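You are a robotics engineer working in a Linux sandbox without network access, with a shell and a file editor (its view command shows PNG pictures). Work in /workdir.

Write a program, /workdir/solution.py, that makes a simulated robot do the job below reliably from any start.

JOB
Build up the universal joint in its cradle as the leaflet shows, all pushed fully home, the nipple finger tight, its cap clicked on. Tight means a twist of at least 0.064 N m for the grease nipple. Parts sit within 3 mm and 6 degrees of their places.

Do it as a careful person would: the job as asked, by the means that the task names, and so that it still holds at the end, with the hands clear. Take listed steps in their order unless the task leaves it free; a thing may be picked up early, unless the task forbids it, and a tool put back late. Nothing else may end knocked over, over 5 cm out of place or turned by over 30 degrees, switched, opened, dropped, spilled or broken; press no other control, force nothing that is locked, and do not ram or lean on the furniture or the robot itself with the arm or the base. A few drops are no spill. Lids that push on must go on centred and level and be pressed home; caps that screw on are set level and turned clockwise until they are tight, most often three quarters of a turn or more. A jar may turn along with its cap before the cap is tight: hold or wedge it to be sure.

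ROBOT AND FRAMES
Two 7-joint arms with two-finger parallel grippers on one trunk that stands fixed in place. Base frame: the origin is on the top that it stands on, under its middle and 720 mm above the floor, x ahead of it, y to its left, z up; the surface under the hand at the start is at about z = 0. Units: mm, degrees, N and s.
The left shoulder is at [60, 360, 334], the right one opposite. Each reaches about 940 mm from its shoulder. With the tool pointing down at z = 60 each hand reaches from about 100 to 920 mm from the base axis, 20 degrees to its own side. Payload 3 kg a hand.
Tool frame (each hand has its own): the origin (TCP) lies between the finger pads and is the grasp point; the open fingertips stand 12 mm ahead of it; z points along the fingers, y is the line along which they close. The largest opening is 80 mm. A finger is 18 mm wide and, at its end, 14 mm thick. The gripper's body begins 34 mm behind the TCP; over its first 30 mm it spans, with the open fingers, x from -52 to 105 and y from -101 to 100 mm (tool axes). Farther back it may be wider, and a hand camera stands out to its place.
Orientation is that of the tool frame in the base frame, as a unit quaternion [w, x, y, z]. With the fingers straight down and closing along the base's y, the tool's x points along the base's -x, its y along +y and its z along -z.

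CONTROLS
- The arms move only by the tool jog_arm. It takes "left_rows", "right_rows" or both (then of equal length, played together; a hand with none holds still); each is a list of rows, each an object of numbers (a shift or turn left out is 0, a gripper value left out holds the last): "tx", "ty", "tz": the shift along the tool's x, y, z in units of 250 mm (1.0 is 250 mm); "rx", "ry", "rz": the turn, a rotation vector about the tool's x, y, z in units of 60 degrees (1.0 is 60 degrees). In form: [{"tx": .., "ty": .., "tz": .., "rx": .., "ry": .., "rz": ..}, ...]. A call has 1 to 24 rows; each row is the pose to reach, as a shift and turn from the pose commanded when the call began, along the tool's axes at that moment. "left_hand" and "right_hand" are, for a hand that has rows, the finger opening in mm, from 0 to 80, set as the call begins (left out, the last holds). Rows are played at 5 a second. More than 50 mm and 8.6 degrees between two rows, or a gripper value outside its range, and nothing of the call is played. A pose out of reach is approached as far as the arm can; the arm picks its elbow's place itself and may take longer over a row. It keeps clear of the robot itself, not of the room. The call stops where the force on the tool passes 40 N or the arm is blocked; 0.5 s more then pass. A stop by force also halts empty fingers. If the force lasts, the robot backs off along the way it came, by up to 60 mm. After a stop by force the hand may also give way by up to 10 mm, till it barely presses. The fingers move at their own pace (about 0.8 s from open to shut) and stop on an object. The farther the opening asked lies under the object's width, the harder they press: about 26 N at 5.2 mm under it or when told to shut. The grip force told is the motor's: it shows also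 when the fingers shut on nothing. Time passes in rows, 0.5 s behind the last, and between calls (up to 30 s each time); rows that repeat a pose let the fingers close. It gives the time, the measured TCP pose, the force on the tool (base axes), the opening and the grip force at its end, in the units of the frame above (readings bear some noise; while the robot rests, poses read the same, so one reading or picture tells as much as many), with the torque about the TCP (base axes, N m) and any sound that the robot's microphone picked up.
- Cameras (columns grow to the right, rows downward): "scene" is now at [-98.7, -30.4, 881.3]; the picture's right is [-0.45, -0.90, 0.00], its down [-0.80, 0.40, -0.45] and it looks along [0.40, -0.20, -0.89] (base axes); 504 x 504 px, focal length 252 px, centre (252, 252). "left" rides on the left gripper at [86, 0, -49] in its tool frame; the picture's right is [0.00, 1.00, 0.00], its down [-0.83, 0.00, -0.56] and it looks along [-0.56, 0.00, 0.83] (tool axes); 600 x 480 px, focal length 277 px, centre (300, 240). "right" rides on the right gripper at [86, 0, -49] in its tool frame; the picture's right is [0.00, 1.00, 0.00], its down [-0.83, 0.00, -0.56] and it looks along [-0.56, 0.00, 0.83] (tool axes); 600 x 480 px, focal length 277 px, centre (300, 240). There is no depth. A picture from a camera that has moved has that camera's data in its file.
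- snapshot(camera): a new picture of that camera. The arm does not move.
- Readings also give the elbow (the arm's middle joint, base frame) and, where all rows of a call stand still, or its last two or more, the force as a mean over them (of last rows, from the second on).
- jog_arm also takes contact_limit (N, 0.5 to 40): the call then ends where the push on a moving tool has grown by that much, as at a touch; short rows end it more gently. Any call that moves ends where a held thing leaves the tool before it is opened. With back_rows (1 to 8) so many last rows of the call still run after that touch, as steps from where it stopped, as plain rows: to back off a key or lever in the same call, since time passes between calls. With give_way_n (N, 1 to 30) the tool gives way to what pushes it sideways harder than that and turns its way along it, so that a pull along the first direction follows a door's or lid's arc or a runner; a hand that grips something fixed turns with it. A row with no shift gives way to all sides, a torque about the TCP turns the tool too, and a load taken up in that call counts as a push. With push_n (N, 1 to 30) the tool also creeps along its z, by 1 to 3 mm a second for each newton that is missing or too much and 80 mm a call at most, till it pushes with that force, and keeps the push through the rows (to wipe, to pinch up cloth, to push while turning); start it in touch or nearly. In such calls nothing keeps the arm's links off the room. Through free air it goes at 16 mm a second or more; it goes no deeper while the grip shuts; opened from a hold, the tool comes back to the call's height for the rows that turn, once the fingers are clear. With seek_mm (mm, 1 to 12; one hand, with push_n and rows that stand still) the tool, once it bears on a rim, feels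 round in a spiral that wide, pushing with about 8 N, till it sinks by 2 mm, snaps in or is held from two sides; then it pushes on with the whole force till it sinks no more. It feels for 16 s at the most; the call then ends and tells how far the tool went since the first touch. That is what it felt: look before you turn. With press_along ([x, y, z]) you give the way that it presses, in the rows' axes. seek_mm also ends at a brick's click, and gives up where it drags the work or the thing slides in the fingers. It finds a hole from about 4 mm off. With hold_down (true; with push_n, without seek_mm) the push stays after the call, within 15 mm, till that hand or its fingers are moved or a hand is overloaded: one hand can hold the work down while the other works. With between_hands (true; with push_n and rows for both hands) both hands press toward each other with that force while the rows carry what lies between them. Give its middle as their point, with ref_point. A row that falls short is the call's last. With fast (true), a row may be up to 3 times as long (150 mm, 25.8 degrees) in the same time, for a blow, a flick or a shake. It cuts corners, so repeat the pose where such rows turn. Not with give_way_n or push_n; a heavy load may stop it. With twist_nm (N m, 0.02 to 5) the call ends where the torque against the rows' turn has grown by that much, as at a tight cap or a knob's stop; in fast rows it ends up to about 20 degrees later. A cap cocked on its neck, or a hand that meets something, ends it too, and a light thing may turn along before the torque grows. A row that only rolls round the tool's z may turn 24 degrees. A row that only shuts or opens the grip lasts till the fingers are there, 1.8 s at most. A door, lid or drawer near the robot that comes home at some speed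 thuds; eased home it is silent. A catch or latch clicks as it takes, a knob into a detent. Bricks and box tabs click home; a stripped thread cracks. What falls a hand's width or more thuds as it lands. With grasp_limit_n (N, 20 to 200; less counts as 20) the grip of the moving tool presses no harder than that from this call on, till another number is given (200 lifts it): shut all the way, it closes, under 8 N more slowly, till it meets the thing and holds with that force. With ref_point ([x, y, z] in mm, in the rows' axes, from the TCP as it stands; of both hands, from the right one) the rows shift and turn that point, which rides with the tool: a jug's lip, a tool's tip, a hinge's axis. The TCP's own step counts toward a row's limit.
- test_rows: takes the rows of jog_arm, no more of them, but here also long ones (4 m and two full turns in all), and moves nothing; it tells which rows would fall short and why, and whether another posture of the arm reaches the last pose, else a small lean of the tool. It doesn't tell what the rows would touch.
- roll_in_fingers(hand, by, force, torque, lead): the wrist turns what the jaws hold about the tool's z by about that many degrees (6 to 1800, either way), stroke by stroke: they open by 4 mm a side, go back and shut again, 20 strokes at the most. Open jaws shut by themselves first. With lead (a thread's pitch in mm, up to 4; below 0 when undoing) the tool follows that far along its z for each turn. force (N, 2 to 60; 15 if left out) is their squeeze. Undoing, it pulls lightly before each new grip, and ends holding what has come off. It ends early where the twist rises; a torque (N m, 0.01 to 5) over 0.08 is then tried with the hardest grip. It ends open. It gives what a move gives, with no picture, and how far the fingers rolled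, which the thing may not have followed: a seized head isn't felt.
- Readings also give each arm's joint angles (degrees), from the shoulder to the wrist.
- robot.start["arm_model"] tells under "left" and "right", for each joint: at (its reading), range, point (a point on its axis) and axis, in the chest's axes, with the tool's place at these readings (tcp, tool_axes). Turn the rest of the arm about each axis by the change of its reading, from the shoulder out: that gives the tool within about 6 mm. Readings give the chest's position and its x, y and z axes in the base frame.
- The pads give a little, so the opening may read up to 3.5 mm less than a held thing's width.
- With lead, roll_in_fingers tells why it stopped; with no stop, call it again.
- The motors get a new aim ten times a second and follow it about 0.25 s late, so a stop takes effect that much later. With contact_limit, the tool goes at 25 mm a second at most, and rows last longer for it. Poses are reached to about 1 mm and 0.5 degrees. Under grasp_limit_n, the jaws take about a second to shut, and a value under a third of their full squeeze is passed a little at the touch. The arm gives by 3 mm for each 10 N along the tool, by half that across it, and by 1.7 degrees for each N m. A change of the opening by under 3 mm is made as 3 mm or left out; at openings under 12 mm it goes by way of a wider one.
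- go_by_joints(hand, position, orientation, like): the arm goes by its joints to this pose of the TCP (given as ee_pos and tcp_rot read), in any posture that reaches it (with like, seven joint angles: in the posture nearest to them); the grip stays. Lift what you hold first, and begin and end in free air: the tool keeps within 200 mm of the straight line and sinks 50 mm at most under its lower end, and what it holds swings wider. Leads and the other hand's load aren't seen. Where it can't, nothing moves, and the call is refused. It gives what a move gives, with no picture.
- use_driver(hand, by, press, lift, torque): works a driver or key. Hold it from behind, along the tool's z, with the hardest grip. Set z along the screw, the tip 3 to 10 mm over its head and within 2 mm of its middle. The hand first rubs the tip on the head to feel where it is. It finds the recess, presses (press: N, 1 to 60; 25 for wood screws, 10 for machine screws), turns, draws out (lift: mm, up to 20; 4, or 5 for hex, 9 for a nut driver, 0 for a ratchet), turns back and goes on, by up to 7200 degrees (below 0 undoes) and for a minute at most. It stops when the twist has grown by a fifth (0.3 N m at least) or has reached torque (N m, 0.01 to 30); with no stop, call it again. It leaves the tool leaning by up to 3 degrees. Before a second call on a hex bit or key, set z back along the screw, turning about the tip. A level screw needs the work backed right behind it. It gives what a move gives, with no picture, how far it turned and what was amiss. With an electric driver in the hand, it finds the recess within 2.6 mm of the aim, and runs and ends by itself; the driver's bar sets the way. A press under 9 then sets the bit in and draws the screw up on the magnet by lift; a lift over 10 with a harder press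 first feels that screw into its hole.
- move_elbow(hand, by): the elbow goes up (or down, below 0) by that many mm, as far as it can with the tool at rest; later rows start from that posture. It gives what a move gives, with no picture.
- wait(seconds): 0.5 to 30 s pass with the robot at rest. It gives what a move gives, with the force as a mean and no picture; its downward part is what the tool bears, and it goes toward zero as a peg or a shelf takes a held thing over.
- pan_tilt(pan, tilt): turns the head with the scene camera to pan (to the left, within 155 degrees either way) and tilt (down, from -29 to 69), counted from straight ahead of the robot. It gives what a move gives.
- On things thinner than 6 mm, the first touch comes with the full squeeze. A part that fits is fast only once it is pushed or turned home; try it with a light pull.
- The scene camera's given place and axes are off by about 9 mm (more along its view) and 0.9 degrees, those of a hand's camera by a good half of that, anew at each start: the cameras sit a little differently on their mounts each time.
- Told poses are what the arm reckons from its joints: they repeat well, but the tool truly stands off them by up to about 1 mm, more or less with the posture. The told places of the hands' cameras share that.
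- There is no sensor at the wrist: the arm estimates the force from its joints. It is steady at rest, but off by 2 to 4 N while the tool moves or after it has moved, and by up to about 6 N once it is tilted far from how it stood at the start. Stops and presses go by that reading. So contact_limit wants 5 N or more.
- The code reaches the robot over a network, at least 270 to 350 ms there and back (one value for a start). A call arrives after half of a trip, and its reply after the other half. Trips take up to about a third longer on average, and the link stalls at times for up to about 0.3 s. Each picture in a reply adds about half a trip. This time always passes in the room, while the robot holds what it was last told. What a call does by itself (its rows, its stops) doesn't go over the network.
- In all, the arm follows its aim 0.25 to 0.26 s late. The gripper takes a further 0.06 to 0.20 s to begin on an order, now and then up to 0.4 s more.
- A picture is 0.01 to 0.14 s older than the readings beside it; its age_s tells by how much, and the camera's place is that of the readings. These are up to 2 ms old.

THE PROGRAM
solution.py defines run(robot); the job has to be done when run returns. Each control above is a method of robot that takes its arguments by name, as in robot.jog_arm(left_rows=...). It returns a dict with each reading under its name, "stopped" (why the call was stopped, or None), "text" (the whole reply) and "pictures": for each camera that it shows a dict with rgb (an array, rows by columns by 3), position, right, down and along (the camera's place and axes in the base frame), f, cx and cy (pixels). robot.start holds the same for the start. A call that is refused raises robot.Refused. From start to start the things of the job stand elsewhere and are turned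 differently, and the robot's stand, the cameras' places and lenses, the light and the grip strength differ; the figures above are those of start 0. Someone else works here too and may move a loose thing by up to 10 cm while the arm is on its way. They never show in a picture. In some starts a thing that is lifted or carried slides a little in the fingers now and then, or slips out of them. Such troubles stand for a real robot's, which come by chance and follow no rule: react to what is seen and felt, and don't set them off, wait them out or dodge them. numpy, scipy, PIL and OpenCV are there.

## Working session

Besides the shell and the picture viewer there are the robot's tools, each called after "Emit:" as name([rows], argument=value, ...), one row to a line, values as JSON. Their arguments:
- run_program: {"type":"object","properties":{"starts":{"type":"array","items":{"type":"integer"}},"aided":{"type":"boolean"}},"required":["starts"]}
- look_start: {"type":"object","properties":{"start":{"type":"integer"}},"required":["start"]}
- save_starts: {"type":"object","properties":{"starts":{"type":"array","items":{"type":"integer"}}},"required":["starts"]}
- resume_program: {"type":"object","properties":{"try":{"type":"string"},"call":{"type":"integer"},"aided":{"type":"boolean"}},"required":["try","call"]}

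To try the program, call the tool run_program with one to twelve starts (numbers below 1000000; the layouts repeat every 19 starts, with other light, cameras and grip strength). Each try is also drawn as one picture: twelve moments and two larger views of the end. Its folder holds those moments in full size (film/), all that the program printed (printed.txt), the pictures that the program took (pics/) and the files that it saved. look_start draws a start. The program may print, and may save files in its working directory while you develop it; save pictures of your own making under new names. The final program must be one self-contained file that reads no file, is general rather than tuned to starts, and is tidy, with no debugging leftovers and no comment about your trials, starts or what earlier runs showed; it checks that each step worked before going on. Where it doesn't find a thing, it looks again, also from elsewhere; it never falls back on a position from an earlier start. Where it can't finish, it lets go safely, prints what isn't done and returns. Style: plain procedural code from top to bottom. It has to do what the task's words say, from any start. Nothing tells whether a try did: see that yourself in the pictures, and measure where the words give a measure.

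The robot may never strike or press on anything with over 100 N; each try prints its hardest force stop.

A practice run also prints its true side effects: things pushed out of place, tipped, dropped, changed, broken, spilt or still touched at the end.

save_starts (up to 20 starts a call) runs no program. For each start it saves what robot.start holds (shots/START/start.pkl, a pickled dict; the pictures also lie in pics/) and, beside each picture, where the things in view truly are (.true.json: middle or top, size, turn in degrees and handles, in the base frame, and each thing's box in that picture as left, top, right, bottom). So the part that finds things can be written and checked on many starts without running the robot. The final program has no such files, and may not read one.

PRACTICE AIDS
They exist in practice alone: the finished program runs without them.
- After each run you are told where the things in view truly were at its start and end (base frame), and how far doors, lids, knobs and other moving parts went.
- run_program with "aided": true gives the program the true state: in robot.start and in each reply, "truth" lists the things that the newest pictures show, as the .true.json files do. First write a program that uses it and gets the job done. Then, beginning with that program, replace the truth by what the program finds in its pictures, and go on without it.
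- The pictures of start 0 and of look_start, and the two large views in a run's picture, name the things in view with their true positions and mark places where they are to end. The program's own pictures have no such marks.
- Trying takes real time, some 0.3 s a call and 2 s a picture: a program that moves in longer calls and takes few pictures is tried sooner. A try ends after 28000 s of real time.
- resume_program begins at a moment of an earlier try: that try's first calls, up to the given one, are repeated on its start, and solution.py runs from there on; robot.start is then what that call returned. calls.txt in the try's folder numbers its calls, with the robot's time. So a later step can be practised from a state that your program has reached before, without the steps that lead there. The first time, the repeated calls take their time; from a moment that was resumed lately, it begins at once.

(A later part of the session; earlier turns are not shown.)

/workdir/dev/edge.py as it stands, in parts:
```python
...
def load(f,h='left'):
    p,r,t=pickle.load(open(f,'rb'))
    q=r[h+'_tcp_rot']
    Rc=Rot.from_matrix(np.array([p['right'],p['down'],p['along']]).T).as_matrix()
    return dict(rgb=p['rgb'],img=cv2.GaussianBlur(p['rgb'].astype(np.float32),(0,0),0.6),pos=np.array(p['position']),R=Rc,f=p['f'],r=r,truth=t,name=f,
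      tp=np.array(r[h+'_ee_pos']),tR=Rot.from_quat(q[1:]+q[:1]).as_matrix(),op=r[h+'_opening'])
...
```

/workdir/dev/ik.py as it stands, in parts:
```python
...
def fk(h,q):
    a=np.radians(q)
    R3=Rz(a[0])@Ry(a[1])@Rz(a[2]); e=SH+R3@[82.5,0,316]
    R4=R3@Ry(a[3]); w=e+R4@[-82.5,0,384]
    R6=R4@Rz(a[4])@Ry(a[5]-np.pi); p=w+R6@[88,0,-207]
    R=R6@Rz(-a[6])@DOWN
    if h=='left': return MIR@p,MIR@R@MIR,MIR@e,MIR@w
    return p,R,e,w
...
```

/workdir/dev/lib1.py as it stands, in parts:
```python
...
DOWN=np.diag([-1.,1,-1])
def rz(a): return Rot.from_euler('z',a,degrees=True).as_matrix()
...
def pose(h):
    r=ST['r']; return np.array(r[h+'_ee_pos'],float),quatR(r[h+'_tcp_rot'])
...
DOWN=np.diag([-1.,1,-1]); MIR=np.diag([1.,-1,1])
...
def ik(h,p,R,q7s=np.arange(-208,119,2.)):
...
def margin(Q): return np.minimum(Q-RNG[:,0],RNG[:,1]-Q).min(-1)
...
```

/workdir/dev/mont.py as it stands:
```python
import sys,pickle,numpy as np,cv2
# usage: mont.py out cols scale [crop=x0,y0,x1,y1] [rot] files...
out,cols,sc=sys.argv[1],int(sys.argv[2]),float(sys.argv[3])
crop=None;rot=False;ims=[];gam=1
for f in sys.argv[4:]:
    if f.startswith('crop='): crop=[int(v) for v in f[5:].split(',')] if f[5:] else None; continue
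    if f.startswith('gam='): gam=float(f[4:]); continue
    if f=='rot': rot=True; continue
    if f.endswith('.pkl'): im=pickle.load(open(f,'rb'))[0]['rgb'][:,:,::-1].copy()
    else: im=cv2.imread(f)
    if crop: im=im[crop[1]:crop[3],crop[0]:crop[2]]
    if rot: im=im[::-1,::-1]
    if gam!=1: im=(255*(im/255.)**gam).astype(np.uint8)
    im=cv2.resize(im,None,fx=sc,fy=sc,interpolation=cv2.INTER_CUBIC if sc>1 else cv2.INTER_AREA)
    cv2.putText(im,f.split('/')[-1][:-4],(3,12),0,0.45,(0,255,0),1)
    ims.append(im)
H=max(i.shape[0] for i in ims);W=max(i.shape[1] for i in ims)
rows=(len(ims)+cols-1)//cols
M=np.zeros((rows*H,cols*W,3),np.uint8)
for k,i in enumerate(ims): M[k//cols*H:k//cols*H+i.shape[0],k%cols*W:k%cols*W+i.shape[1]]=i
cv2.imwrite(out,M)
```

View /workdir/m1.png

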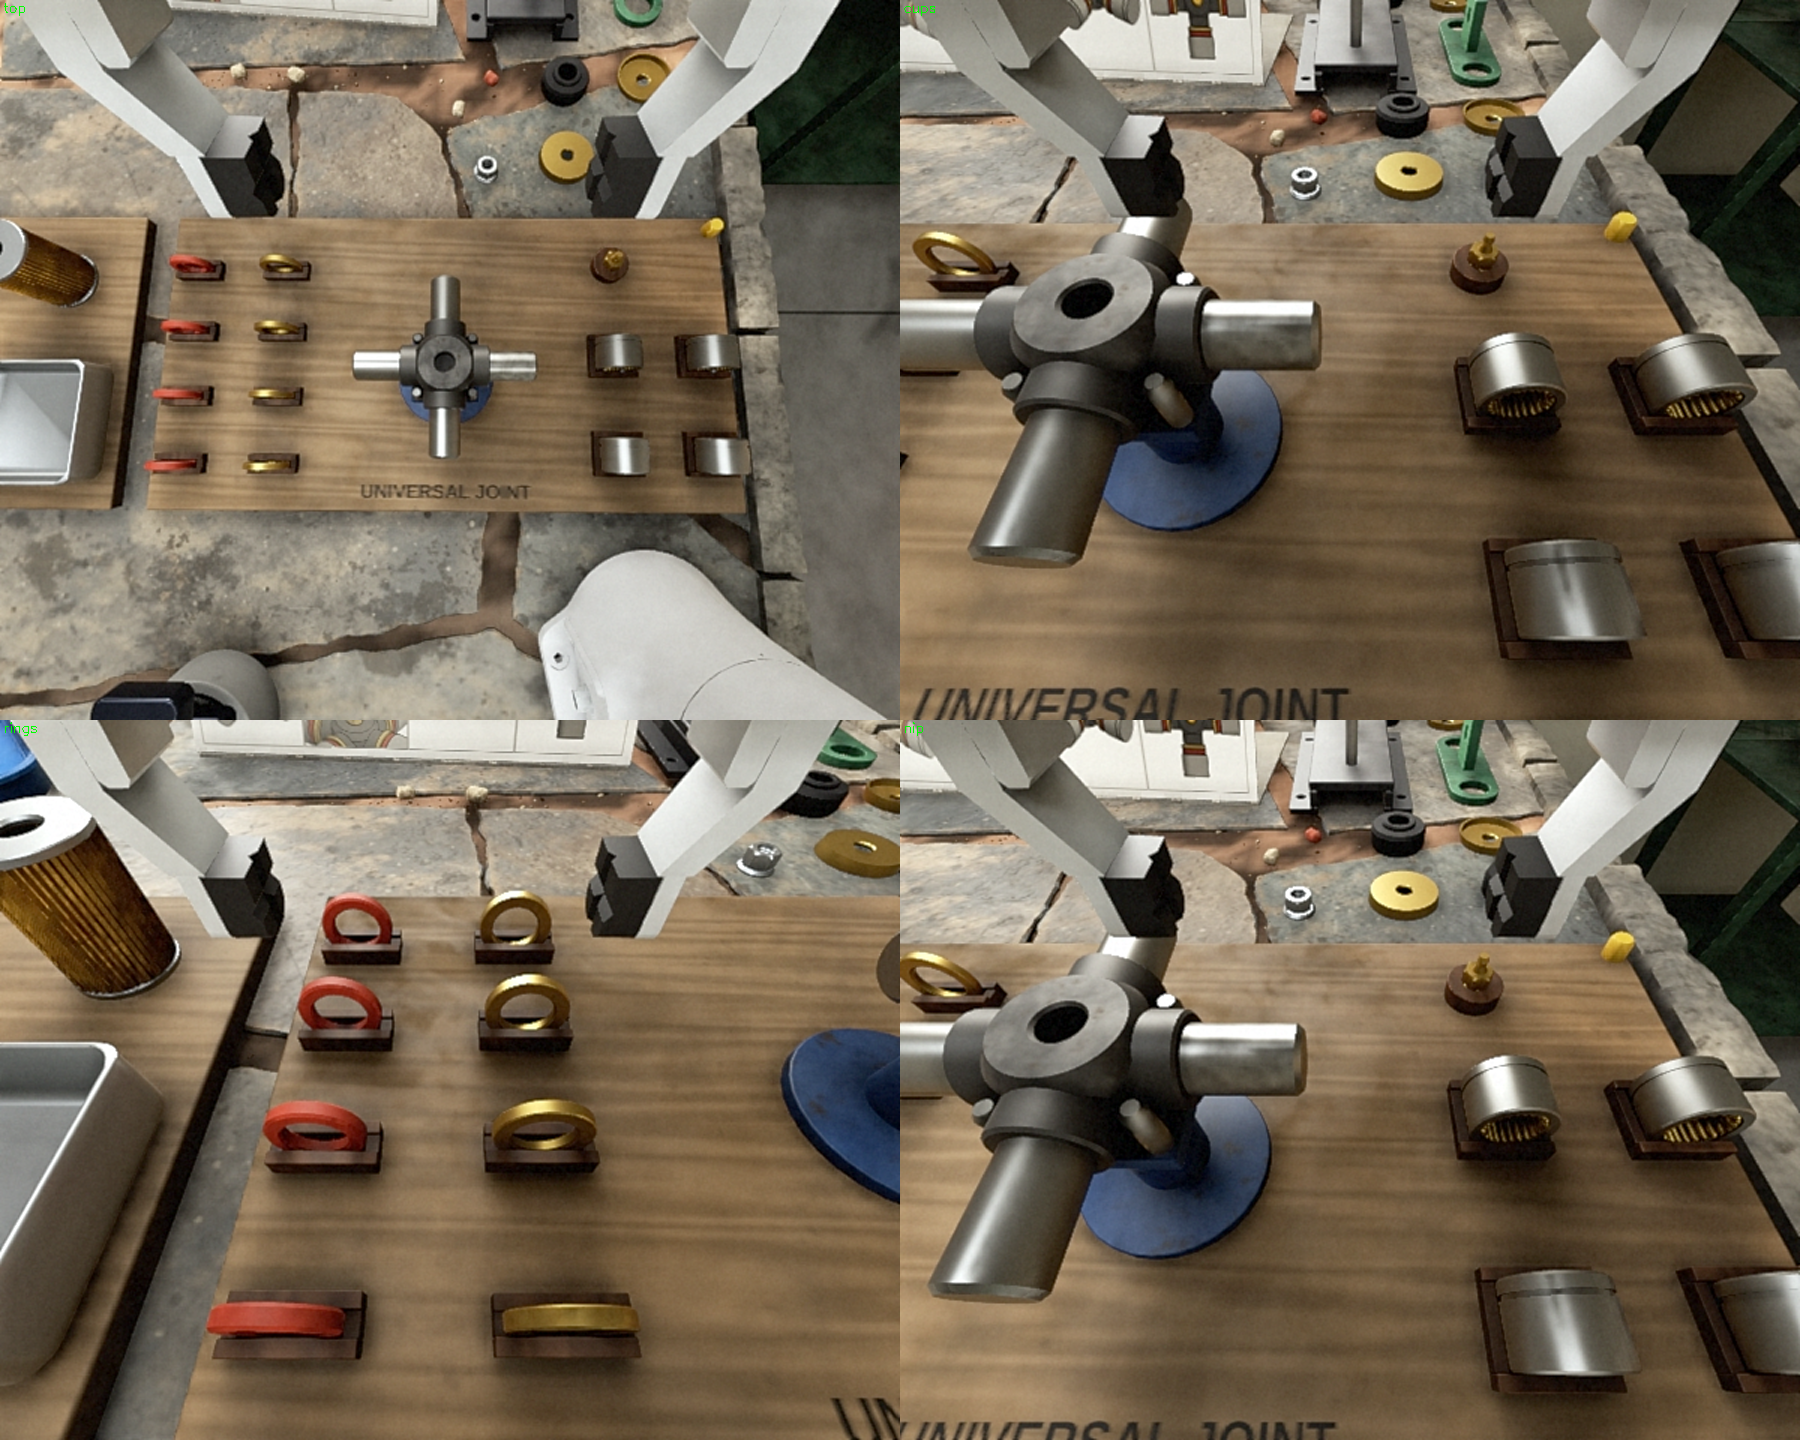

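```bash
cd /workdir; cat > dev/t.py <<'E'
import sys; sys.path.insert(0,'dev')
from lib1 import *
for p,R in (([300,-415,40],rz(180)@DOWN),([300,-415,100],rz(180)@DOWN),([330,-415,130],rz(180)@DOWN),([380,-415,160],rz(180)@DOWN),([196,-186,100],DOWN),([196,-186,160],DOWN),([196,-186,200],DOWN),([385,-336,40],DOWN),([385,-336,140],DOWN),([280,-186,130],DOWN),([280,-186,130],rz(90)@DOWN)):
    Q=ik('right',np.array(p,float),R,np.arange(-208,119,4.))
    Q=Q[margin(Q)>4]
    print(p,len(Q))
    for q in Q[np.argsort(-margin(Q))][:4]: print('   ',q.round(),margin(q).round())
E
python3 dev/t.py
```

```text
[300, -415, 40] 56
    [  -1.   18.  -23.  154. -142.  -11.  -60.] 20.0
    [-24.  18.  22. 154. 144. -11.  32.] 20.0
    [-25.  18.  24. 154. 141. -11.  36.] 20.0
    [   0.   18.  -25.  155. -139.  -11.  -64.] 19.0
[300, -415, 100] 40
    [-63.  12.  59. 154. 153. -22.  20.] 11.0
    [ 117.  -12. -121.  154.  153.  -22.   20.] 11.0
    [-140.  -12.  119.  154. -151.  -22.  -48.] 11.0
    [  40.   12.  -61.  154. -151.  -22.  -48.] 11.0
[330, -415, 130] 6
    [  46.   11.  -63.  148. -159.  -29.  -36.] 4.0
    [-134.  -11.  117.  148. -159.  -29.  -36.] 4.0
    [-68.  11.  62. 148. 160. -29.  12.] 4.0
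    [ 112.  -11. -118.  148.  160.  -29.   12.] 4.0
[380, -415, 160] 28
    [  58.  -70.  -81.  162.  -75.   74. -140.] 12.0
    [-122.   70.   99.  162.  -75.   74. -140.] 12.0
    [  55.  -56.  -77.  163.  -67.   61. -144.] 11.0
    [-125.   56.  103.  163.  -67.   61. -144.] 11.0
[196, -186, 100] 37
    [-12.  10.  74. 159. 152. -21. -92.] 12.0
    [ 116.   10.  -74.  159. -152.  -21. -164.] 12.0
    [ -64.  -10.  106.  159. -152.  -21. -164.] 12.0
    [ -61.  -11.  103.  159. -148.  -21. -168.] 12.0
[196, -186, 160] 0
[196, -186, 200] 0
[385, -336, 40] 68
    [-96. -31. 120. 159.  81.  27. -52.] 15.0
    [106.  72. -73. 159.  99.  67. -52.] 15.0
    [-74. -72. 107. 159.  99.  67. -52.] 15.0
    [ 84.  31. -60. 159.  81.  27. -52.] 15.0
[385, -336, 140] 49
    [114.  81. -93. 162.  84.  83. -48.] 12.0
    [-66. -81.  87. 162.  84.  83. -48.] 12.0
    [ 74. -77. -86. 162. -82.  79.  56.] 12.0
    [-106.   77.   94.  162.  -82.   79.   56.] 12.0
[280, -186, 130] 0
[280, -186, 130] 2
    [  93.   11.  -61.  147. -159.  -29.  104.] 4.0
    [ -87.  -11.  119.  147. -159.  -29.  104.] 4.0
```

```bash
cd /workdir; ls runs/006_start0 runs/007_start0 runs/008_start4 runs/009_start4 runs/004_start0
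```

```text
runs/004_start0:
calls.txt
cup_above.pkl
cup_after.pkl
cup_at.pkl
cup_grip.pkl
cup_high.pkl
cup_home.pkl
cup_pre.pkl
film
film.png
pics
printed.txt
ring_above.pkl
ring_after.pkl
ring_at.pkl
ring_grip.pkl
ring_high.pkl
ring_home.pkl
ring_pre.pkl
seal_above.pkl
seal_after.pkl
seal_at.pkl
seal_grip.pkl
seal_high.pkl
seal_home.pkl
seal_pre.pkl
solution.py

runs/006_start0:
after.pkl
calls.txt
end.pkl
film
film.png
g0.pkl
g24.pkl
g30.pkl
high.pkl
on.pkl
pics
pre.pkl
prepush.pkl
printed.txt
pushed.pkl
released.pkl
solution.py
wall.pkl

runs/007_start0:
calls.txt
cup_above.pkl
cup_after.pkl
cup_grip.pkl
cup_high.pkl
cup_home.pkl
cup_pre.pkl
film
film.png
nip_above.pkl
nip_at.pkl
pics
printed.txt
solution.py

runs/008_start4:
calls.txt
film
film.png
log.pkl
pics
printed.txt
solution.py

runs/009_start4:
calls.txt
film
film.png
h0.pkl
h1.pkl
h2.pkl
log.pkl
pics
printed.txt
solution.py
```

```bash
cd /workdir; python3 dev/mont.py m1.png 4 2 gam=0.7 crop=195,200,415,480 runs/006_start0/{wall,high,pre,on,released,prepush,pushed,end}.pkl
```

```text
(no output)
```

View /workdir/m1.png

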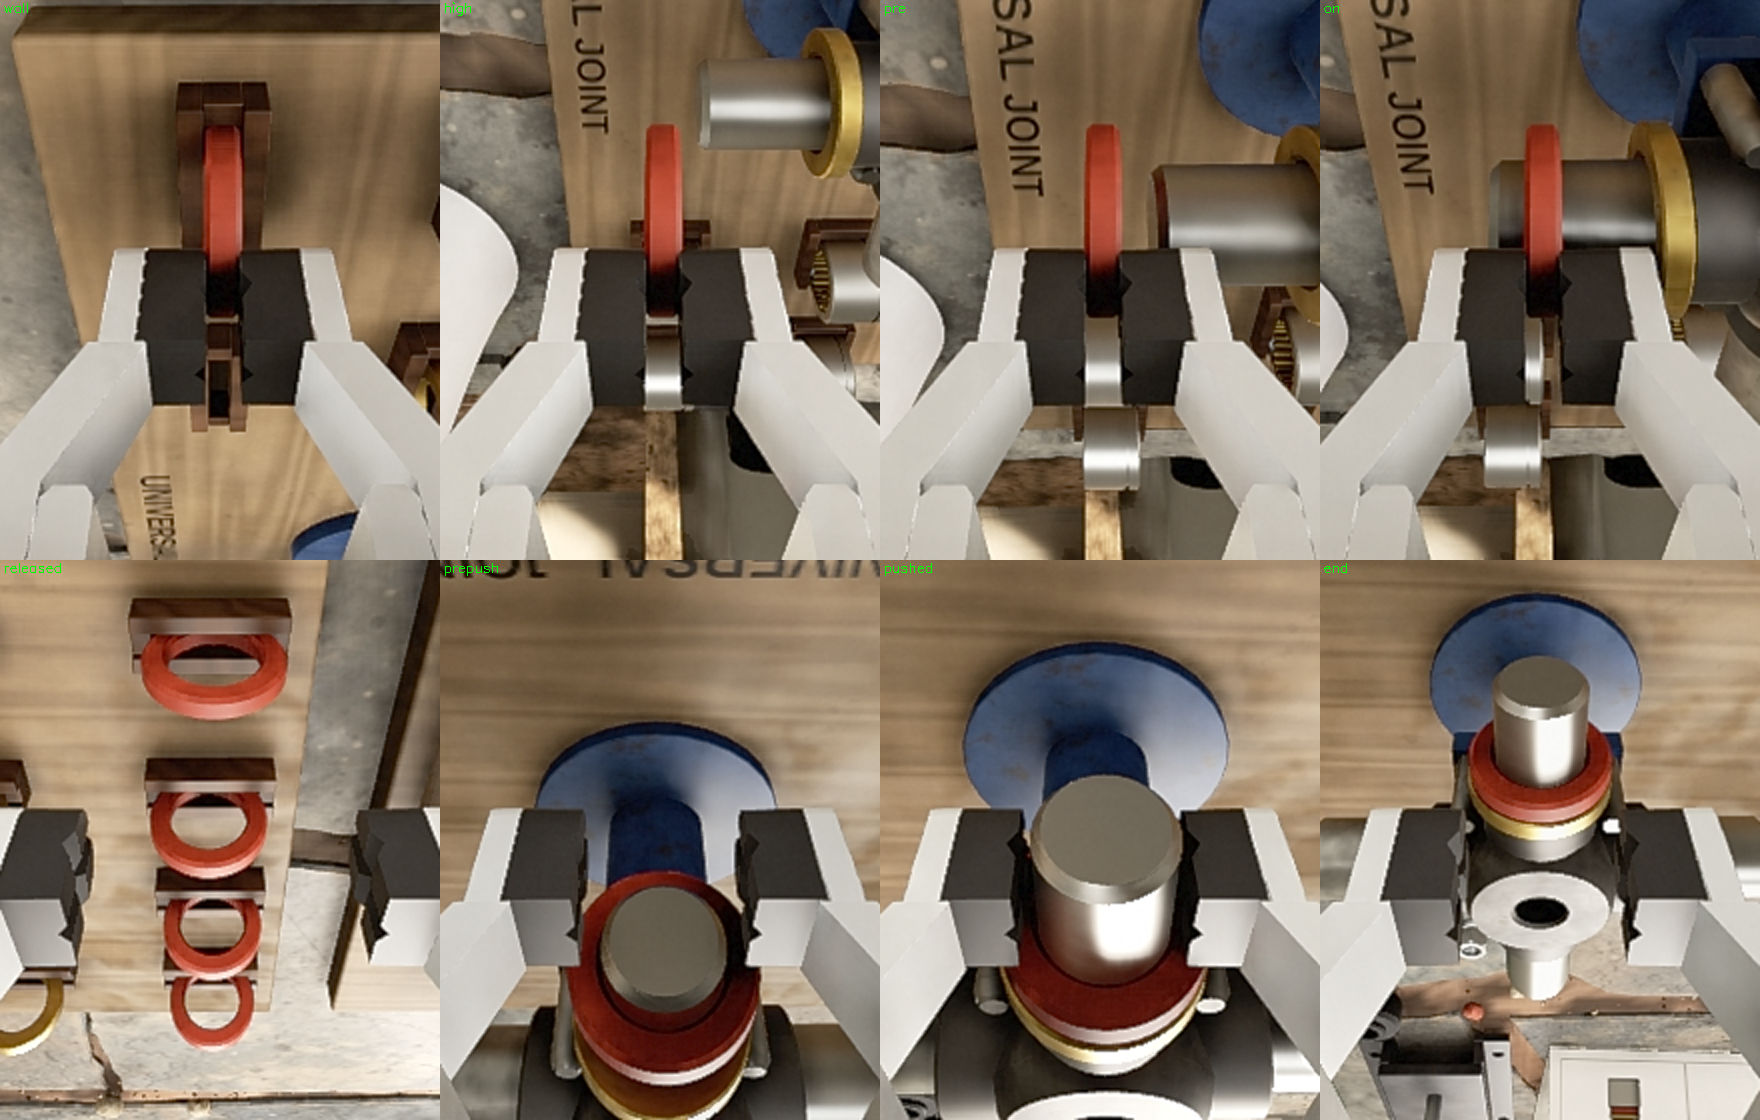

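```bash
cd /workdir; python3 - <<'E'
import pickle,numpy as np,sys
sys.path.insert(0,'dev')
from ik import *
for s in range(19):
    st=pickle.load(open(f'shots/{s}/start.pkl','rb'))
    o=[]
    for h in ('left','right'):
        p,R,e,w=fk(h,np.array(st[h+'_joint angles'])); o.append((p-st[h+'_ee_pos']).round(1))
    print(s,st['chest position'],o,st['left_ee_pos'],st['right_ee_pos'],st['head pan, tilt'],np.round(st['left_joint angles']),np.round(st['right_joint angles']))
print(st['arm_model'])
print([k for k in st])
L=pickle.load(open('runs/009_start4/log.pkl','rb')); print(len(L),L[0]); L=pickle.load(open('runs/008_start4/log.pkl','rb')); print(len(L))
E
```

```text
0 [-0.1, -0.0, 333.9] [array([-0.1,  0.1,  0.4]), array([ 0.3, -0.1, -0.2])] [565.5, 22.5, 363.0] [450.1, -487.8, 360.1] [-26.4, 63.4] [ 30.   9.   4. 102.  -1.  69.  34.] [-18. -25.  -0. 140.  -0.  65. -18.]
1 [-0.0, -0.1, 334.0] [array([-0.3, -0.3,  0.2]), array([-0.2, -0.4, -0.4])] [606.5, 19.4, 349.8] [414.8, -427.0, 351.1] [-29.4, 62.1] [28. 16.  4. 94. -1. 69. 33.] [-10. -34.  -1. 149.  -0.  66. -10.]
2 [0.0, 0.0, 334.1] [array([-0.1, -0.3, -0. ]), array([-0.1,  0. , -0.3])] [561.9, -40.8, 417.6] [341.4, -521.0, 425.3] [-36.5, 63.8] [34. 15.  5. 86. -1. 79. 39.] [-26. -43.  -3. 144.  -2.  80. -28.]
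3 [0.0, 0.2, 333.9] [array([ 0.1, -0.1, -0.3]), array([ 0.2, -0.1,  0.2])] [482.9, 48.1, 417.8] [488.5, -423.8, 400.6] [-14.3, 58.3] [ 32.  -6.   4. 113.   0.  73.  36.] [ -7. -22.  -1. 132.  -0.  71.  -8.]
4 [0.3, -0.0, 334.0] [array([0.5, 0.5, 0.5]), array([ 0.2, -0.2,  0.1])] [485.6, -7.6, 345.0] [361.7, -425.7, 386.2] [-43.2, 55.1] [ 35.   2.   5. 114.  -0.  64.  41.] [ -9. -46.  -3. 151.  -2.  75. -10.]
5 [-0.1, -0.2, 334.0] [array([-0.2,  0.1, -0.4]), array([ 0.1, -0.1,  0.7])] [484.6, 16.5, 420.2] [432.9, -485.2, 430.7] [-22.9, 64.1] [ 31.  -3.   8. 109.   0.  74.  39.] [-16. -30.  -2. 134.  -1.  76. -17.]
6 [0.1, 0.0, 334.2] [array([-0. ,  0.1, -0.4]), array([-0.2, -0.2, -0.4])] [579.1, -5.8, 350.6] [383.4, -469.1, 375.5] [-21.6, 61.9] [32. 15.  4. 97. -1. 69. 36.] [-16. -39.  -2. 148.  -1.  71. -17.]
7 [0.0, -0.2, 333.8] [array([0.3, 0.1, 0.4]), array([-0. , -0.1,  0.6])] [557.8, 105.6, 330.0] [417.6, -363.8, 357.4] [-12.1, 52.4] [ 22.   2.   5. 116.  -0.  62.  27.] [  2. -35.  -2. 148.  -1.  67.   1.]
8 [-0.1, -0.1, 334.1] [array([0.2, 0.3, 0.1]), array([ 0. , -0.3, -0.4])] [481.2, 61.5, 390.8] [453.7, -361.4, 407.1] [-15.8, 59.7] [ 29.  -8.   6. 118.   1.  69.  35.] [  1. -30.  -1. 137.  -1.  73.   0.]
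9 [-0.1, -0.1, 334.0] [array([-0.9, -0.3,  0.1]), array([ 0.3, -0.2,  0.5])] [483.1, -44.7, 424.3] [458.8, -514.2, 406.2] [-21.1, 62.0] [ 36.   4.   8. 100.  -1.  76.  44.] [-19. -24.  -2. 132.  -1.  72. -20.]
10 [0.1, 0.1, 334.0] [array([ 0.1, -0. , -0.4]), array([-0.1, -0.2,  0.2])] [485.0, 17.3, 393.1] [416.5, -515.0, 418.4] [-25.6, 60.6] [ 31.  -2.   8. 112.   0.  70.  39.] [-21. -31.  -2. 136.  -1.  75. -22.]
11 [0.1, 0.0, 334.0] [array([0.2, 0.5, 0.1]), array([0. , 0.1, 0. ])] [480.5, -66.7, 388.3] [441.4, -481.3, 382.1] [-26.5, 64.0] [ 43.   7.   2. 101.  -0.  72.  46.] [-17. -28.  -1. 139.  -0.  69. -17.]
12 [0.2, 0.2, 334.0] [array([-0.4, -0.7, -0.9]), array([-0.2,  0.4, -0.3])] [579.0, 105.4, 338.6] [517.2, -363.1, 391.9] [-35.6, 68.8] [ 23.   5.   4. 111.  -0.  64.  26.] [ -1. -18.   0. 129.  -0.  69.  -0.]
13 [0.1, -0.1, 333.9] [array([-0. , -0.3,  0.6]), array([-0.2,  0.1,  0.1])] [482.1, -52.9, 363.9] [404.7, -522.5, 362.1] [-21.4, 61.5] [  3.   8.  43. 106.  -6.  68.  49.] [-26. -31.   1. 145.   0.  66. -26.]
14 [0.2, -0.0, 333.7] [array([ 0.2,  0. , -0.7]), array([-0.4,  0.1, -0.2])] [481.4, 58.7, 425.2] [433.1, -359.4, 354.2] [-19.9, 62.4] [ 30.  -8.   6. 114.   1.  74.  35.] [  1. -32.  -1. 147.  -1.  66.   1.]
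15 [0.1, -0.0, 334.0] [array([-0.6, -0.5, -0.6]), array([ 0.1, -0.1, -0.3])] [485.3, 0.0, 326.0] [331.1, -478.7, 404.9] [-24.5, 61.0] [ 34.   2.   6. 117.  -0.  61.  40.] [-21. -49.  -2. 150.  -2.  79. -22.]
16 [-0.1, -0.1, 334.1] [array([ 0.2,  0.4, -0.3]), array([ 0.1, -0.5,  0.1])] [586.6, 10.2, 379.0] [529.4, -409.5, 330.8] [-16.1, 58.9] [30. 13.  4. 94. -1. 73. 34.] [ -6. -13.   0. 133.   0.  60.  -6.]
17 [0.1, -0.2, 334.0] [array([-0.6, -0.2, -0.4]), array([ 0.1, -0.3, -0.2])] [483.4, -41.7, 423.2] [432.3, -421.1, 370.2] [-24.5, 61.6] [ 36.   4.   8. 100.  -0.  76.  44.] [ -8. -32.  -1. 144.  -1.  68.  -9.]
18 [0.2, 0.1, 334.0] [array([-0. , -0.5, -0. ]), array([-0. ,  0.3, -0.2])] [534.5, 66.3, 367.7] [480.6, -362.5, 323.6] [-17.6, 61.1] [ 24.   0.   7. 113.   0.  67.  32.] [ -2. -21.   2. 142.   1.  59.  -1.]
{'left': {'at': [24.47, 0.37, 7.31, 112.74, -0.05, 66.91, 31.78], 'range': [[-164.0, 164.0], [-99.0, 99.0], [-164.0, 164.0], [6.0, 174.0], [-164.0, 164.0], [-33.0, 179.0], [-209.0, 119.0]], 'point': [[60.0, 360.0, 0.0], [60.0, 360.0, 0.0], [61.8, 359.2, 316.0], [132.0, 315.7, 315.5], [459.7, 112.6, 240.7], [459.7, 112.6, 240.7], [534.5, 66.2, 133.7]], 'axis': [[0.0, 0.0, -1.0], [0.4142, 0.9102, 0.0], [-0.0058, 0.0026, -1.0], [0.5266, 0.8501, -0.0008], [-0.7818, 0.4847, 0.3923], [0.5269, 0.8499, 0.0], [0.0001, 0.0, 1.0]], 'slides': [False, False, False, False, False, False, False], 'tcp': [534.5, 66.2, 33.7], 'tool_axes': [[-1.0, 0.0002, 0.0001], [0.0003, 1.0, 0.0], [-0.0001, 0.0, -1.0]]}, 'right': {'at': [-2.36, -21.39, 1.96, 142.47, 0.76, 58.97, -0.94], 'range': [[-164.0, 164.0], [-99.0, 99.0], [-164.0, 164.0], [6.0, 174.0], [-164.0, 164.0], [-33.0, 179.0], [-209.0, 119.0]], 'point': [[60.0, -360.0, 0.0], [60.0, -360.0, 0.0], [-55.2, -355.2, 294.3], [21.7,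 -355.6, 324.3], [393.1, -360.7, 196.7], [393.1, -360.7, 196.7], [480.9, -362.2, 89.6]], 'axis': [[0.0, 0.0, 1.0], [0.0412, 0.9992, 0.0], [-0.3644, 0.015, 0.9311], [0.0094, 0.9999, -0.0125], [0.8562, -0.0145, -0.5164], [0.0163, 0.9999, -0.001], [-0.001, -0.001, -1.0]], 'slides': [False, False, False, False, False, False, False], 'tcp': [480.8, -362.3, -10.4], 'tool_axes': [[-1.0, 0.0, 0.001], [0.0, 1.0, -0.001], [-0.001, -0.001, -1.0]]}}
['stopped', 'text', 't', 'left_ee_pos', 'left_tcp_rot', 'left_wrist_force', 'left_moment', 'left_opening', 'left_grip_force', 'left_joint angles', 'left_elbow', 'right_ee_pos', 'right_tcp_rot', 'right_wrist_force', 'right_moment', 'right_opening', 'right_grip_force', 'right_joint angles', 'right_elbow', 'chest position', 'chest axes', 'head pan, tilt', 'pictures', 'arm_model']
32 ('left', (([400, -100, 200], array([[-1.,  0.,  0.],
       [ 0.,  1.,  0.],
       [ 0.,  0., -1.]])), (array([ 330., -360.,   40.]), array([[-1.,  0.,  0.],
       [ 0.,  1.,  0.],
       [ 0.,  0., -1.]])), (array([ 160., -360.,   40.]), array([[-1.,  0.,  0.],
       [ 0.,  1.,  0.],
       [ 0.,  0., -1.]]))), "left hand would fall short: row 3 (row 3: the arm would meet the robot's body; short by 113.0 mm and 0.0 degrees; no clear posture reaches the last pose from here)", [37.4, 0.2, 2.8, 124.7, -0.5, 55.3, 40.6], [-0.6, -45.2, 0.3, 110.2, 0.1, 114.7, -0.4])
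244
```

```bash
cd /workdir; python3 dev/mont.py m1.png 3 1.0 gam=0.8 runs/009_start4/h0.pkl runs/009_start4/h1.pkl runs/009_start4/h2.pkl; python3 dev/mont.py m2.png 3 2 gam=0.7 crop=160,120,460,480 runs/007_start0/nip_above.pkl runs/007_start0/nip_at.pkl runs/007_start0/cup_above.pkl
```

```text
(no output)
```

View /workdir/m2.png

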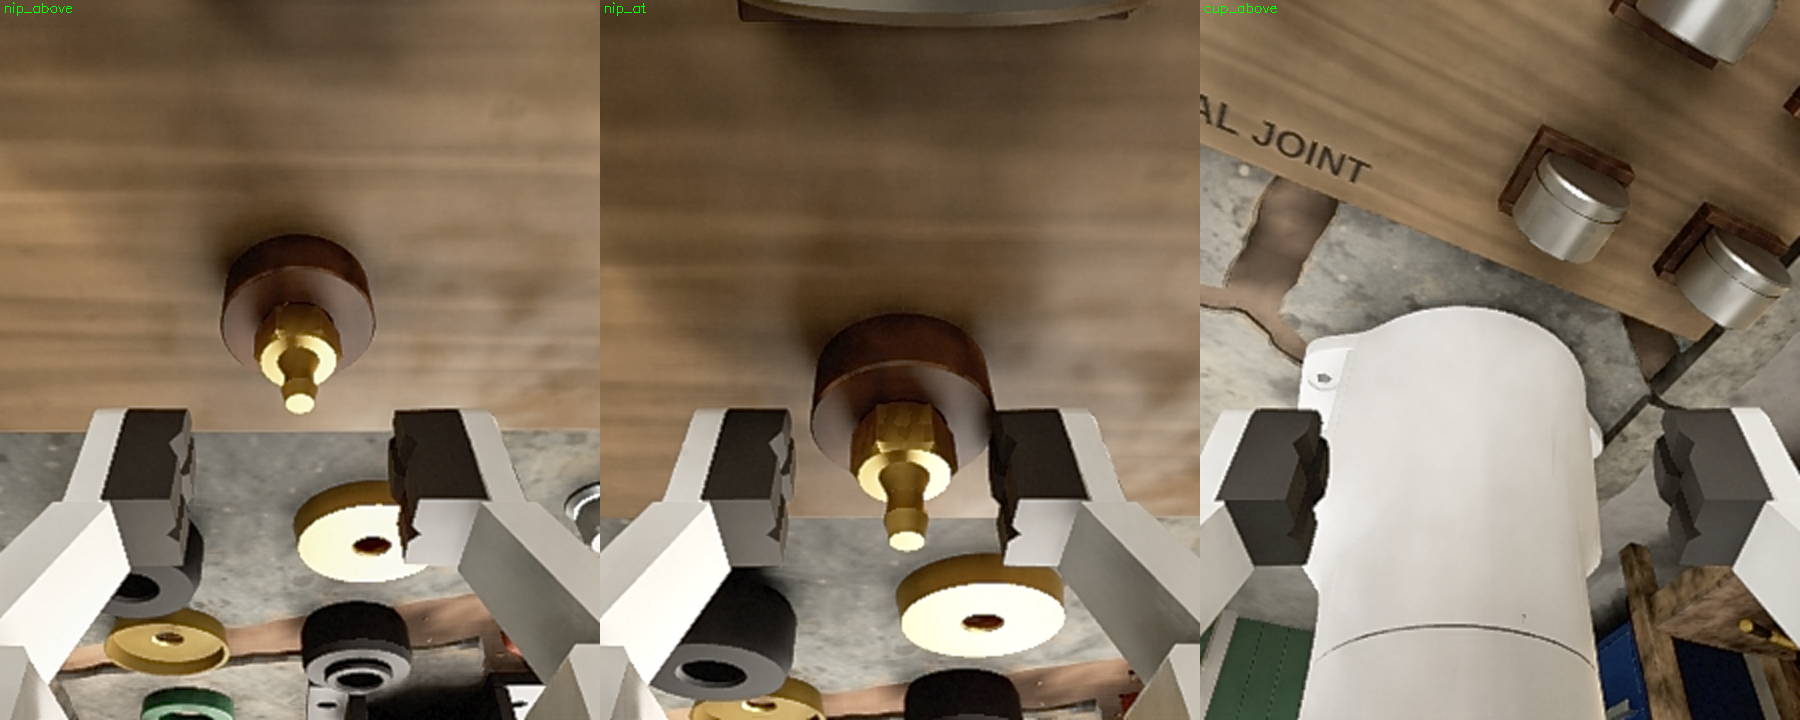

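```bash
mkdir -p /workdir/src; cd /workdir; cat > src/10_geometry.py <<'E'
"""Builds up the universal joint: dust rings, seals, needle cups, grease nipple, dust cap.

Lengths are in mm and angles in degrees. A pose is a pair (position, rotation matrix) in the base frame.
"""
import itertools

import cv2
import numpy as np
from scipy.optimize import least_squares
from scipy.spatial.transform import Rotation

X, Y, Z = np.eye(3)
HANDS = ("left", "right")
STATE = {}


# ---------------------------------------------------------------- geometry

def unit(v):
    v = np.asarray(v, float)
    return v / np.maximum(np.linalg.norm(v, axis=-1, keepdims=True), 1e-9)


def length(v):
    return np.linalg.norm(v, axis=-1)


def turn(vector):
    """Rotation matrices of rotation vectors."""
    return Rotation.from_rotvec(np.asarray(vector, float), degrees=True).as_matrix()


def turn_vector(matrix):
    return Rotation.from_matrix(matrix).as_rotvec(degrees=True)


def about(axis, angles):
    """Rotation matrices about one of the coordinate axes."""
    return turn(np.multiply.outer(angles, axis))


def swing(a, b):
    """The smallest rotation that takes direction a to direction b."""
    normal = np.cross(unit(a), unit(b))
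    return turn(unit(normal) * np.degrees(np.arctan2(length(normal), unit(a) @ unit(b))))


def angle_between(a, b):
    return np.degrees(np.arccos(np.clip(unit(a) @ unit(b), -1, 1)))


def compose(a, b):
    return a[0] + a[1] @ b[0], a[1] @ b[1]


def inverse(a):
    return -a[1].T @ a[0], a[1].T


def shifted(pose, by):
    return pose[0] + by, pose[1]


def place(pose, points):
    return pose[0] + np.asarray(points, float) @ pose[1].T

E
cat > src/20_arm.py <<'E'

# ---------------------------------------------------------------- the arms

# The left arm is reckoned as the mirror image of the right one.
MIRROR = {"left": np.diag([1.0, -1.0, 1.0]), "right": np.eye(3)}
DOWN = np.diag([-1.0, 1.0, -1.0])
UPPER_ARM = np.array([82.5, 0.0, 316.0])
FOREARM = np.array([-82.5, 0.0, 384.0])
WRIST_TO_TCP = np.array([88.0, 0.0, -207.0])
LIMITS = np.array([[-164, 164], [-99, 99], [-164, 164], [6, 174], [-164, 164], [-33, 179], [-209, 119]], float)
PARKED = {"left": np.array([-10, -20, 0, 125, 0, 75, -10.0]), "right": np.array([0, -45, 0, 110, 0, 115, 0.0])}
FINGERTIP = 12.0
PAD_HALF_WIDTH = 8.6

# Balls (x, y, z, radius) that fill the links, each in its own frame.
SHOULDER_BALLS = [(0, -65, 0, 60), (0, 0, 0, 60), (0, 65, 0, 60)]
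UPPER_BALLS = [(0, 0, 70, 58), (0, 0, 140, 58), (0, 0, 210, 58), (82, -55, 316, 58), (82, 55, 316, 58)]
FOREARM_BALLS = [(-82, 0, 100, 58), (-82, 0, 170, 56), (-82, 0, 240, 50)]
WRIST_BALLS = [(0, y, z, 48) for y in (-60, 60) for z in (-80, 0)]
FLANGE_BALLS = [(88, 0, z, 45) for z in (40, 0, -40, -80)]
HAND_BALLS = ([(x, y, -46, 12) for x in (-12, 12) for y in np.linspace(-90, 90, 19)]
              + [(0, y, -74, 29) for y in np.linspace(-75, 75, 7)]
              + [(94, 0, -70, 22), (55, 0, -80, 20), (-38, 0, -66, 20), (0, -62, -122, 26), (0, 62, -122, 26)])


def finger_balls(opening):
    pads = [(x, y, z, 3) for x in (-6, 0, 6) for y in (3, 11.4) for z in (9, 3, -3)]
    shanks = [(0, 13, -14, 10), (0, 17, -26, 11)]
    return np.array([(x, side * (y + opening / 2), z, r) for side in (-1, 1) for x, y, z, r in pads + shanks])


def link_frames(hand, joints):
    """Origins and axes of shoulder, upper arm, forearm, wrist, flange and tool for many postures."""
    q = np.atleast_2d(joints)
    shoulder = np.tile(STATE["shoulder"][hand] @ MIRROR[hand], (len(q), 1))
    r1 = about(Z, q[:, 0])
    r3 = r1 @ about(Y, q[:, 1]) @ about(Z, q[:, 2])
    r4 = r3 @ about(Y, q[:, 3])
    r5 = r4 @ about(Z, q[:, 4])
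    r6 = r5 @ about(Y, q[:, 5] - 180)
    elbow = shoulder + r3 @ UPPER_ARM
    wrist = elbow + r4 @ FOREARM
    frames = [(shoulder, r1), (shoulder, r3), (elbow, r4), (wrist, r5), (wrist, r6),
              (wrist + r6 @ WRIST_TO_TCP, r6 @ about(Z, -q[:, 6]) @ DOWN)]
    return [(p @ MIRROR[hand], MIRROR[hand] @ r @ MIRROR[hand]) for p, r in frames]


def tool_at(hand, joints):
    position, axes = link_frames(hand, joints)[-1]
    return position[0], axes[0]


def postures(hand, pose):
    """The joint angles that reach a tool pose, sampled along the last joint."""
    mirror = MIRROR[hand]
    q7 = np.arange(LIMITS[6, 0], LIMITS[6, 1], 2.5)
    r6 = mirror @ pose[1] @ mirror @ DOWN @ about(Z, q7)
    wrist = mirror @ (pose[0] - STATE["shoulder"][hand]) - r6 @ WRIST_TO_TCP
    upper, fore = length(UPPER_ARM), length(FOREARM)
    cosine = (upper ** 2 + fore ** 2 - length(wrist) ** 2) / (2 * upper * fore)
    q4 = 180 - np.degrees(np.arccos(np.clip(cosine, -1, 1))) + angle_between(UPPER_ARM, FOREARM)
    from_forearm = about(Y, -q4) @ UPPER_ARM + FOREARM
    from_flange = np.einsum("nji,nj->ni", r6, wrist)
    sine = from_flange[:, 1] / from_forearm[:, 0]
    possible = (abs(cosine) < 1) & (abs(sine) < 1)
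    roll = np.degrees(np.arcsin(np.clip(sine, -1, 1)))
    found = []
    for q5 in (-roll, roll % 360 - 180):
        from_wrist = np.einsum("nji,nj->ni", about(Z, q5), from_forearm)
        bend = np.degrees(np.arctan2(from_wrist[:, 0], from_wrist[:, 2])
                          - np.arctan2(from_flange[:, 0], from_flange[:, 2]))
        r3 = r6 @ about(Y, -bend) @ about(Z, -q5) @ about(Y, -q4)
        for sign in (1, -1):
            shoulder = np.degrees([np.arctan2(sign * r3[:, 1, 2], sign * r3[:, 0, 2]),
                                   sign * np.arccos(np.clip(r3[:, 2, 2], -1, 1)),
                                   np.arctan2(sign * r3[:, 2, 1], -sign * r3[:, 2, 0])])
            found.append(np.c_[shoulder.T, q4, q5, bend % 360 - 180, q7][possible])
    found = np.vstack(found)
    return found[joint_room(found) > 2]


def joint_room(joints):
    """Degrees left to the nearest joint limit or to the stretched elbow."""
    room = np.minimum(joints - LIMITS[:, 0], LIMITS[:, 1] - joints).min(axis=-1)
    return np.minimum(room, joints[..., 3] - 38)


def balls_of(frames, groups):
    """Centres (postures, balls, 3) and radii of groups of balls that ride on these frames."""
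    groups = [np.array(group, float) for group in groups]
    centres = [p[:, None] + group[:, :3] @ r.transpose(0, 2, 1) for (p, r), group in zip(frames, groups)]
    return np.concatenate(centres, axis=1), np.concatenate([group[:, 3] for group in groups])


def ball_gap(a, b):
    """The smallest gap between two sets of balls, for each posture."""
    square = (a[0] ** 2).sum(-1)[:, :, None] + (b[0] ** 2).sum(-1)[:, None] - 2 * a[0] @ b[0].transpose(0, 2, 1)
    return (np.sqrt(np.maximum(square, 0)) - a[1][:, None] - b[1]).min(axis=(1, 2))


def cylinder_gap(balls, cylinders):
    """The smallest gap between balls and cylinders (centre, axis, half length, radius), for each posture."""
    centre, axis, half, radius = (np.array(column, float) for column in zip(*cylinders))
    along = balls[0] @ axis.T - (centre * axis).sum(1)
    square = (balls[0] ** 2).sum(-1)[..., None] - 2 * balls[0] @ centre.T + (centre ** 2).sum(1)
    axial, radial = abs(along) - half, np.sqrt(np.maximum(square - along ** 2, 0)) - radius
    gap = np.hypot(np.maximum(axial, 0), np.maximum(radial, 0)) + np.minimum(np.maximum(axial, radial), 0)
    return (gap - balls[1][:, None]).min(axis=(1, 2))


def robot_gap(hand, frames, other_joints):
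    """How clear an arm is of itself, the bases, the mast and the other arm."""
    links = [SHOULDER_BALLS, UPPER_BALLS, FOREARM_BALLS, WRIST_BALLS, FLANGE_BALLS, HAND_BALLS[::3] + HAND_BALLS[-5:]]
    fixed = [((-60, 0, 450), Z, 450, 60)]
    for x, y, z in STATE["shoulder"].values():
        fixed += [((x, y, z - 100), Z, 100, 55), ((x, y, z - 260), Z, 74, 78)]
    outer = balls_of(frames[2:], links[2:])
    other = balls_of(link_frames(other_hand(hand), other_joints), links)
    return np.min([cylinder_gap(outer, fixed),
                   ball_gap(balls_of(frames[3:], links[3:]), balls_of(frames[:2], links[:2])),
                   ball_gap(balls_of(frames[1:], links[1:]), other)], axis=0)


def other_hand(hand):
    return HANDS[hand == "left"]

E
cat > dev/t.py <<'E'
import sys,pickle,time
exec(open('src/10_geometry.py').read()+open('src/20_arm.py').read())
STATE['shoulder']={'left':np.array([60,360,334.]),'right':np.array([60,-360,334.])}
L=pickle.load(open('runs/008_start4/log.pkl','rb'))+pickle.load(open('runs/009_start4/log.pkl','rb'))
out=[];t0=time.time()
for h,poses,t,ql,qr in L:
    p=(np.array(poses[-1][0],float),poses[-1][1]); Q=postures(h,p)
    if len(Q):
        F=link_frames(h,Q); assert np.allclose(F[-1][0],p[0],atol=.01) and np.allclose(F[-1][1],p[1],atol=1e-4)
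        g=robot_gap(h,F,np.array(qr if h=='left' else ql)); m=joint_room(Q); i=np.minimum(g,m*4).argmax(); s=(round(g[i]),round(m[i]))
    else: s=(-99,0)
    ok='no clear' not in t
    out.append((ok,s,h,p[0].round(),p[1][:,2].round(2),p[1][:,0].round(2)))
print(time.time()-t0,len(L))
print('ok, lowest');
for o in sorted([o for o in out if o[0]],key=lambda o:o[1])[:25]: print(o[1:])
print('not ok, highest')
for o in sorted([o for o in out if not o[0]],key=lambda o:o[1])[::-1][:25]: print(o[1:])
E
python3 dev/t.py
```

```text
Traceback (most recent call last):
  File "/workdir/dev/t.py", line 6, in <module>
    for h,poses,t,ql,qr in L:
        ^^^^^^^^^^^^^^^
ValueError: too many values to unpack (expected 5)
```

```bash
cd /workdir; sed -n '/^def run/,$p' runs/008_start4/solution.py; python3 -c "
import pickle
L=pickle.load(open('runs/008_start4/log.pkl','rb')); print(L[0])"
```

```text
def run(robot):
    upd(robot.start)
    goq(robot,'left',[-10,-20,0,125,0,75,-10])
    h='right'
    goq(robot,h,[20,-10,0,135,0,55,20])
    print('cups pick: pitch 0,10,20,30 | flipped')
    for p in ((215,-335),(215,-385),(215,-415),(215,-465),(215,-515),(265,-335),(300,-335)):
        print(p,[''.join(test(robot,h,[*p,40],ry(a)@rz(f)@DOWN) for a in (0,10,20,30)) for f in (0,180)])
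    print([l[3] for l in LOG if 'no clear' not in l[3] and 'every' not in l[3]][:2])
    def hang(h):
        for cy in (-336,-286,-236):
            out=[]
            for f in (90,-90):
                s=''
                for a in (-60,-45,-30,-15,0,15,30,45,60):
                    R=rx(a)@rz(f)@DOWN; s+=test(robot,h,np.array([210,cy,94])-R[:,2]*23.7,R)
                out.append(s)
            print(h,'hang',cy,out)
    def cup(h):
        for cy in (-336,-286):
            for pit in (0,10):
                out=[]
                for f in (0,180):
                    s=''
                    for a in (-30,-15,0,15,30):
                        R=rx(a)@ry(pit)@rz(f)@DOWN; s+=test(robot,h,np.array([198,cy,94])-R[:,2]*6,R)
                    out.append(s)
                print(h,'cup',cy,pit,out)
    hang(h); cup(h)
    goq(robot,h,[0,-45,0,110,0,115,0])
    goq(robot,'left',[40,0,0,125,0,55,40])
    hang('left'); cup('left')
    pickle.dump(LOG,open('log.pkl','wb'))
('right', array([ 215., -335.,   40.]), array([[-1.,  0.,  0.],
       [ 0.,  1.,  0.],
       [ 0.,  0., -1.]]), 'right hand would fall short: row 1 (row 1: joint 4 at its end (1 is at the shoulder); short by 136.0 mm and 0.0 degrees; no clear posture reaches the last pose from here)', [-9.2, -20.0, -0.7, 125.0, -0.2, 75.1, -9.9], [18.5, -10.0, 1.6, 135.0, 0.0, 55.0, 20.0])
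```

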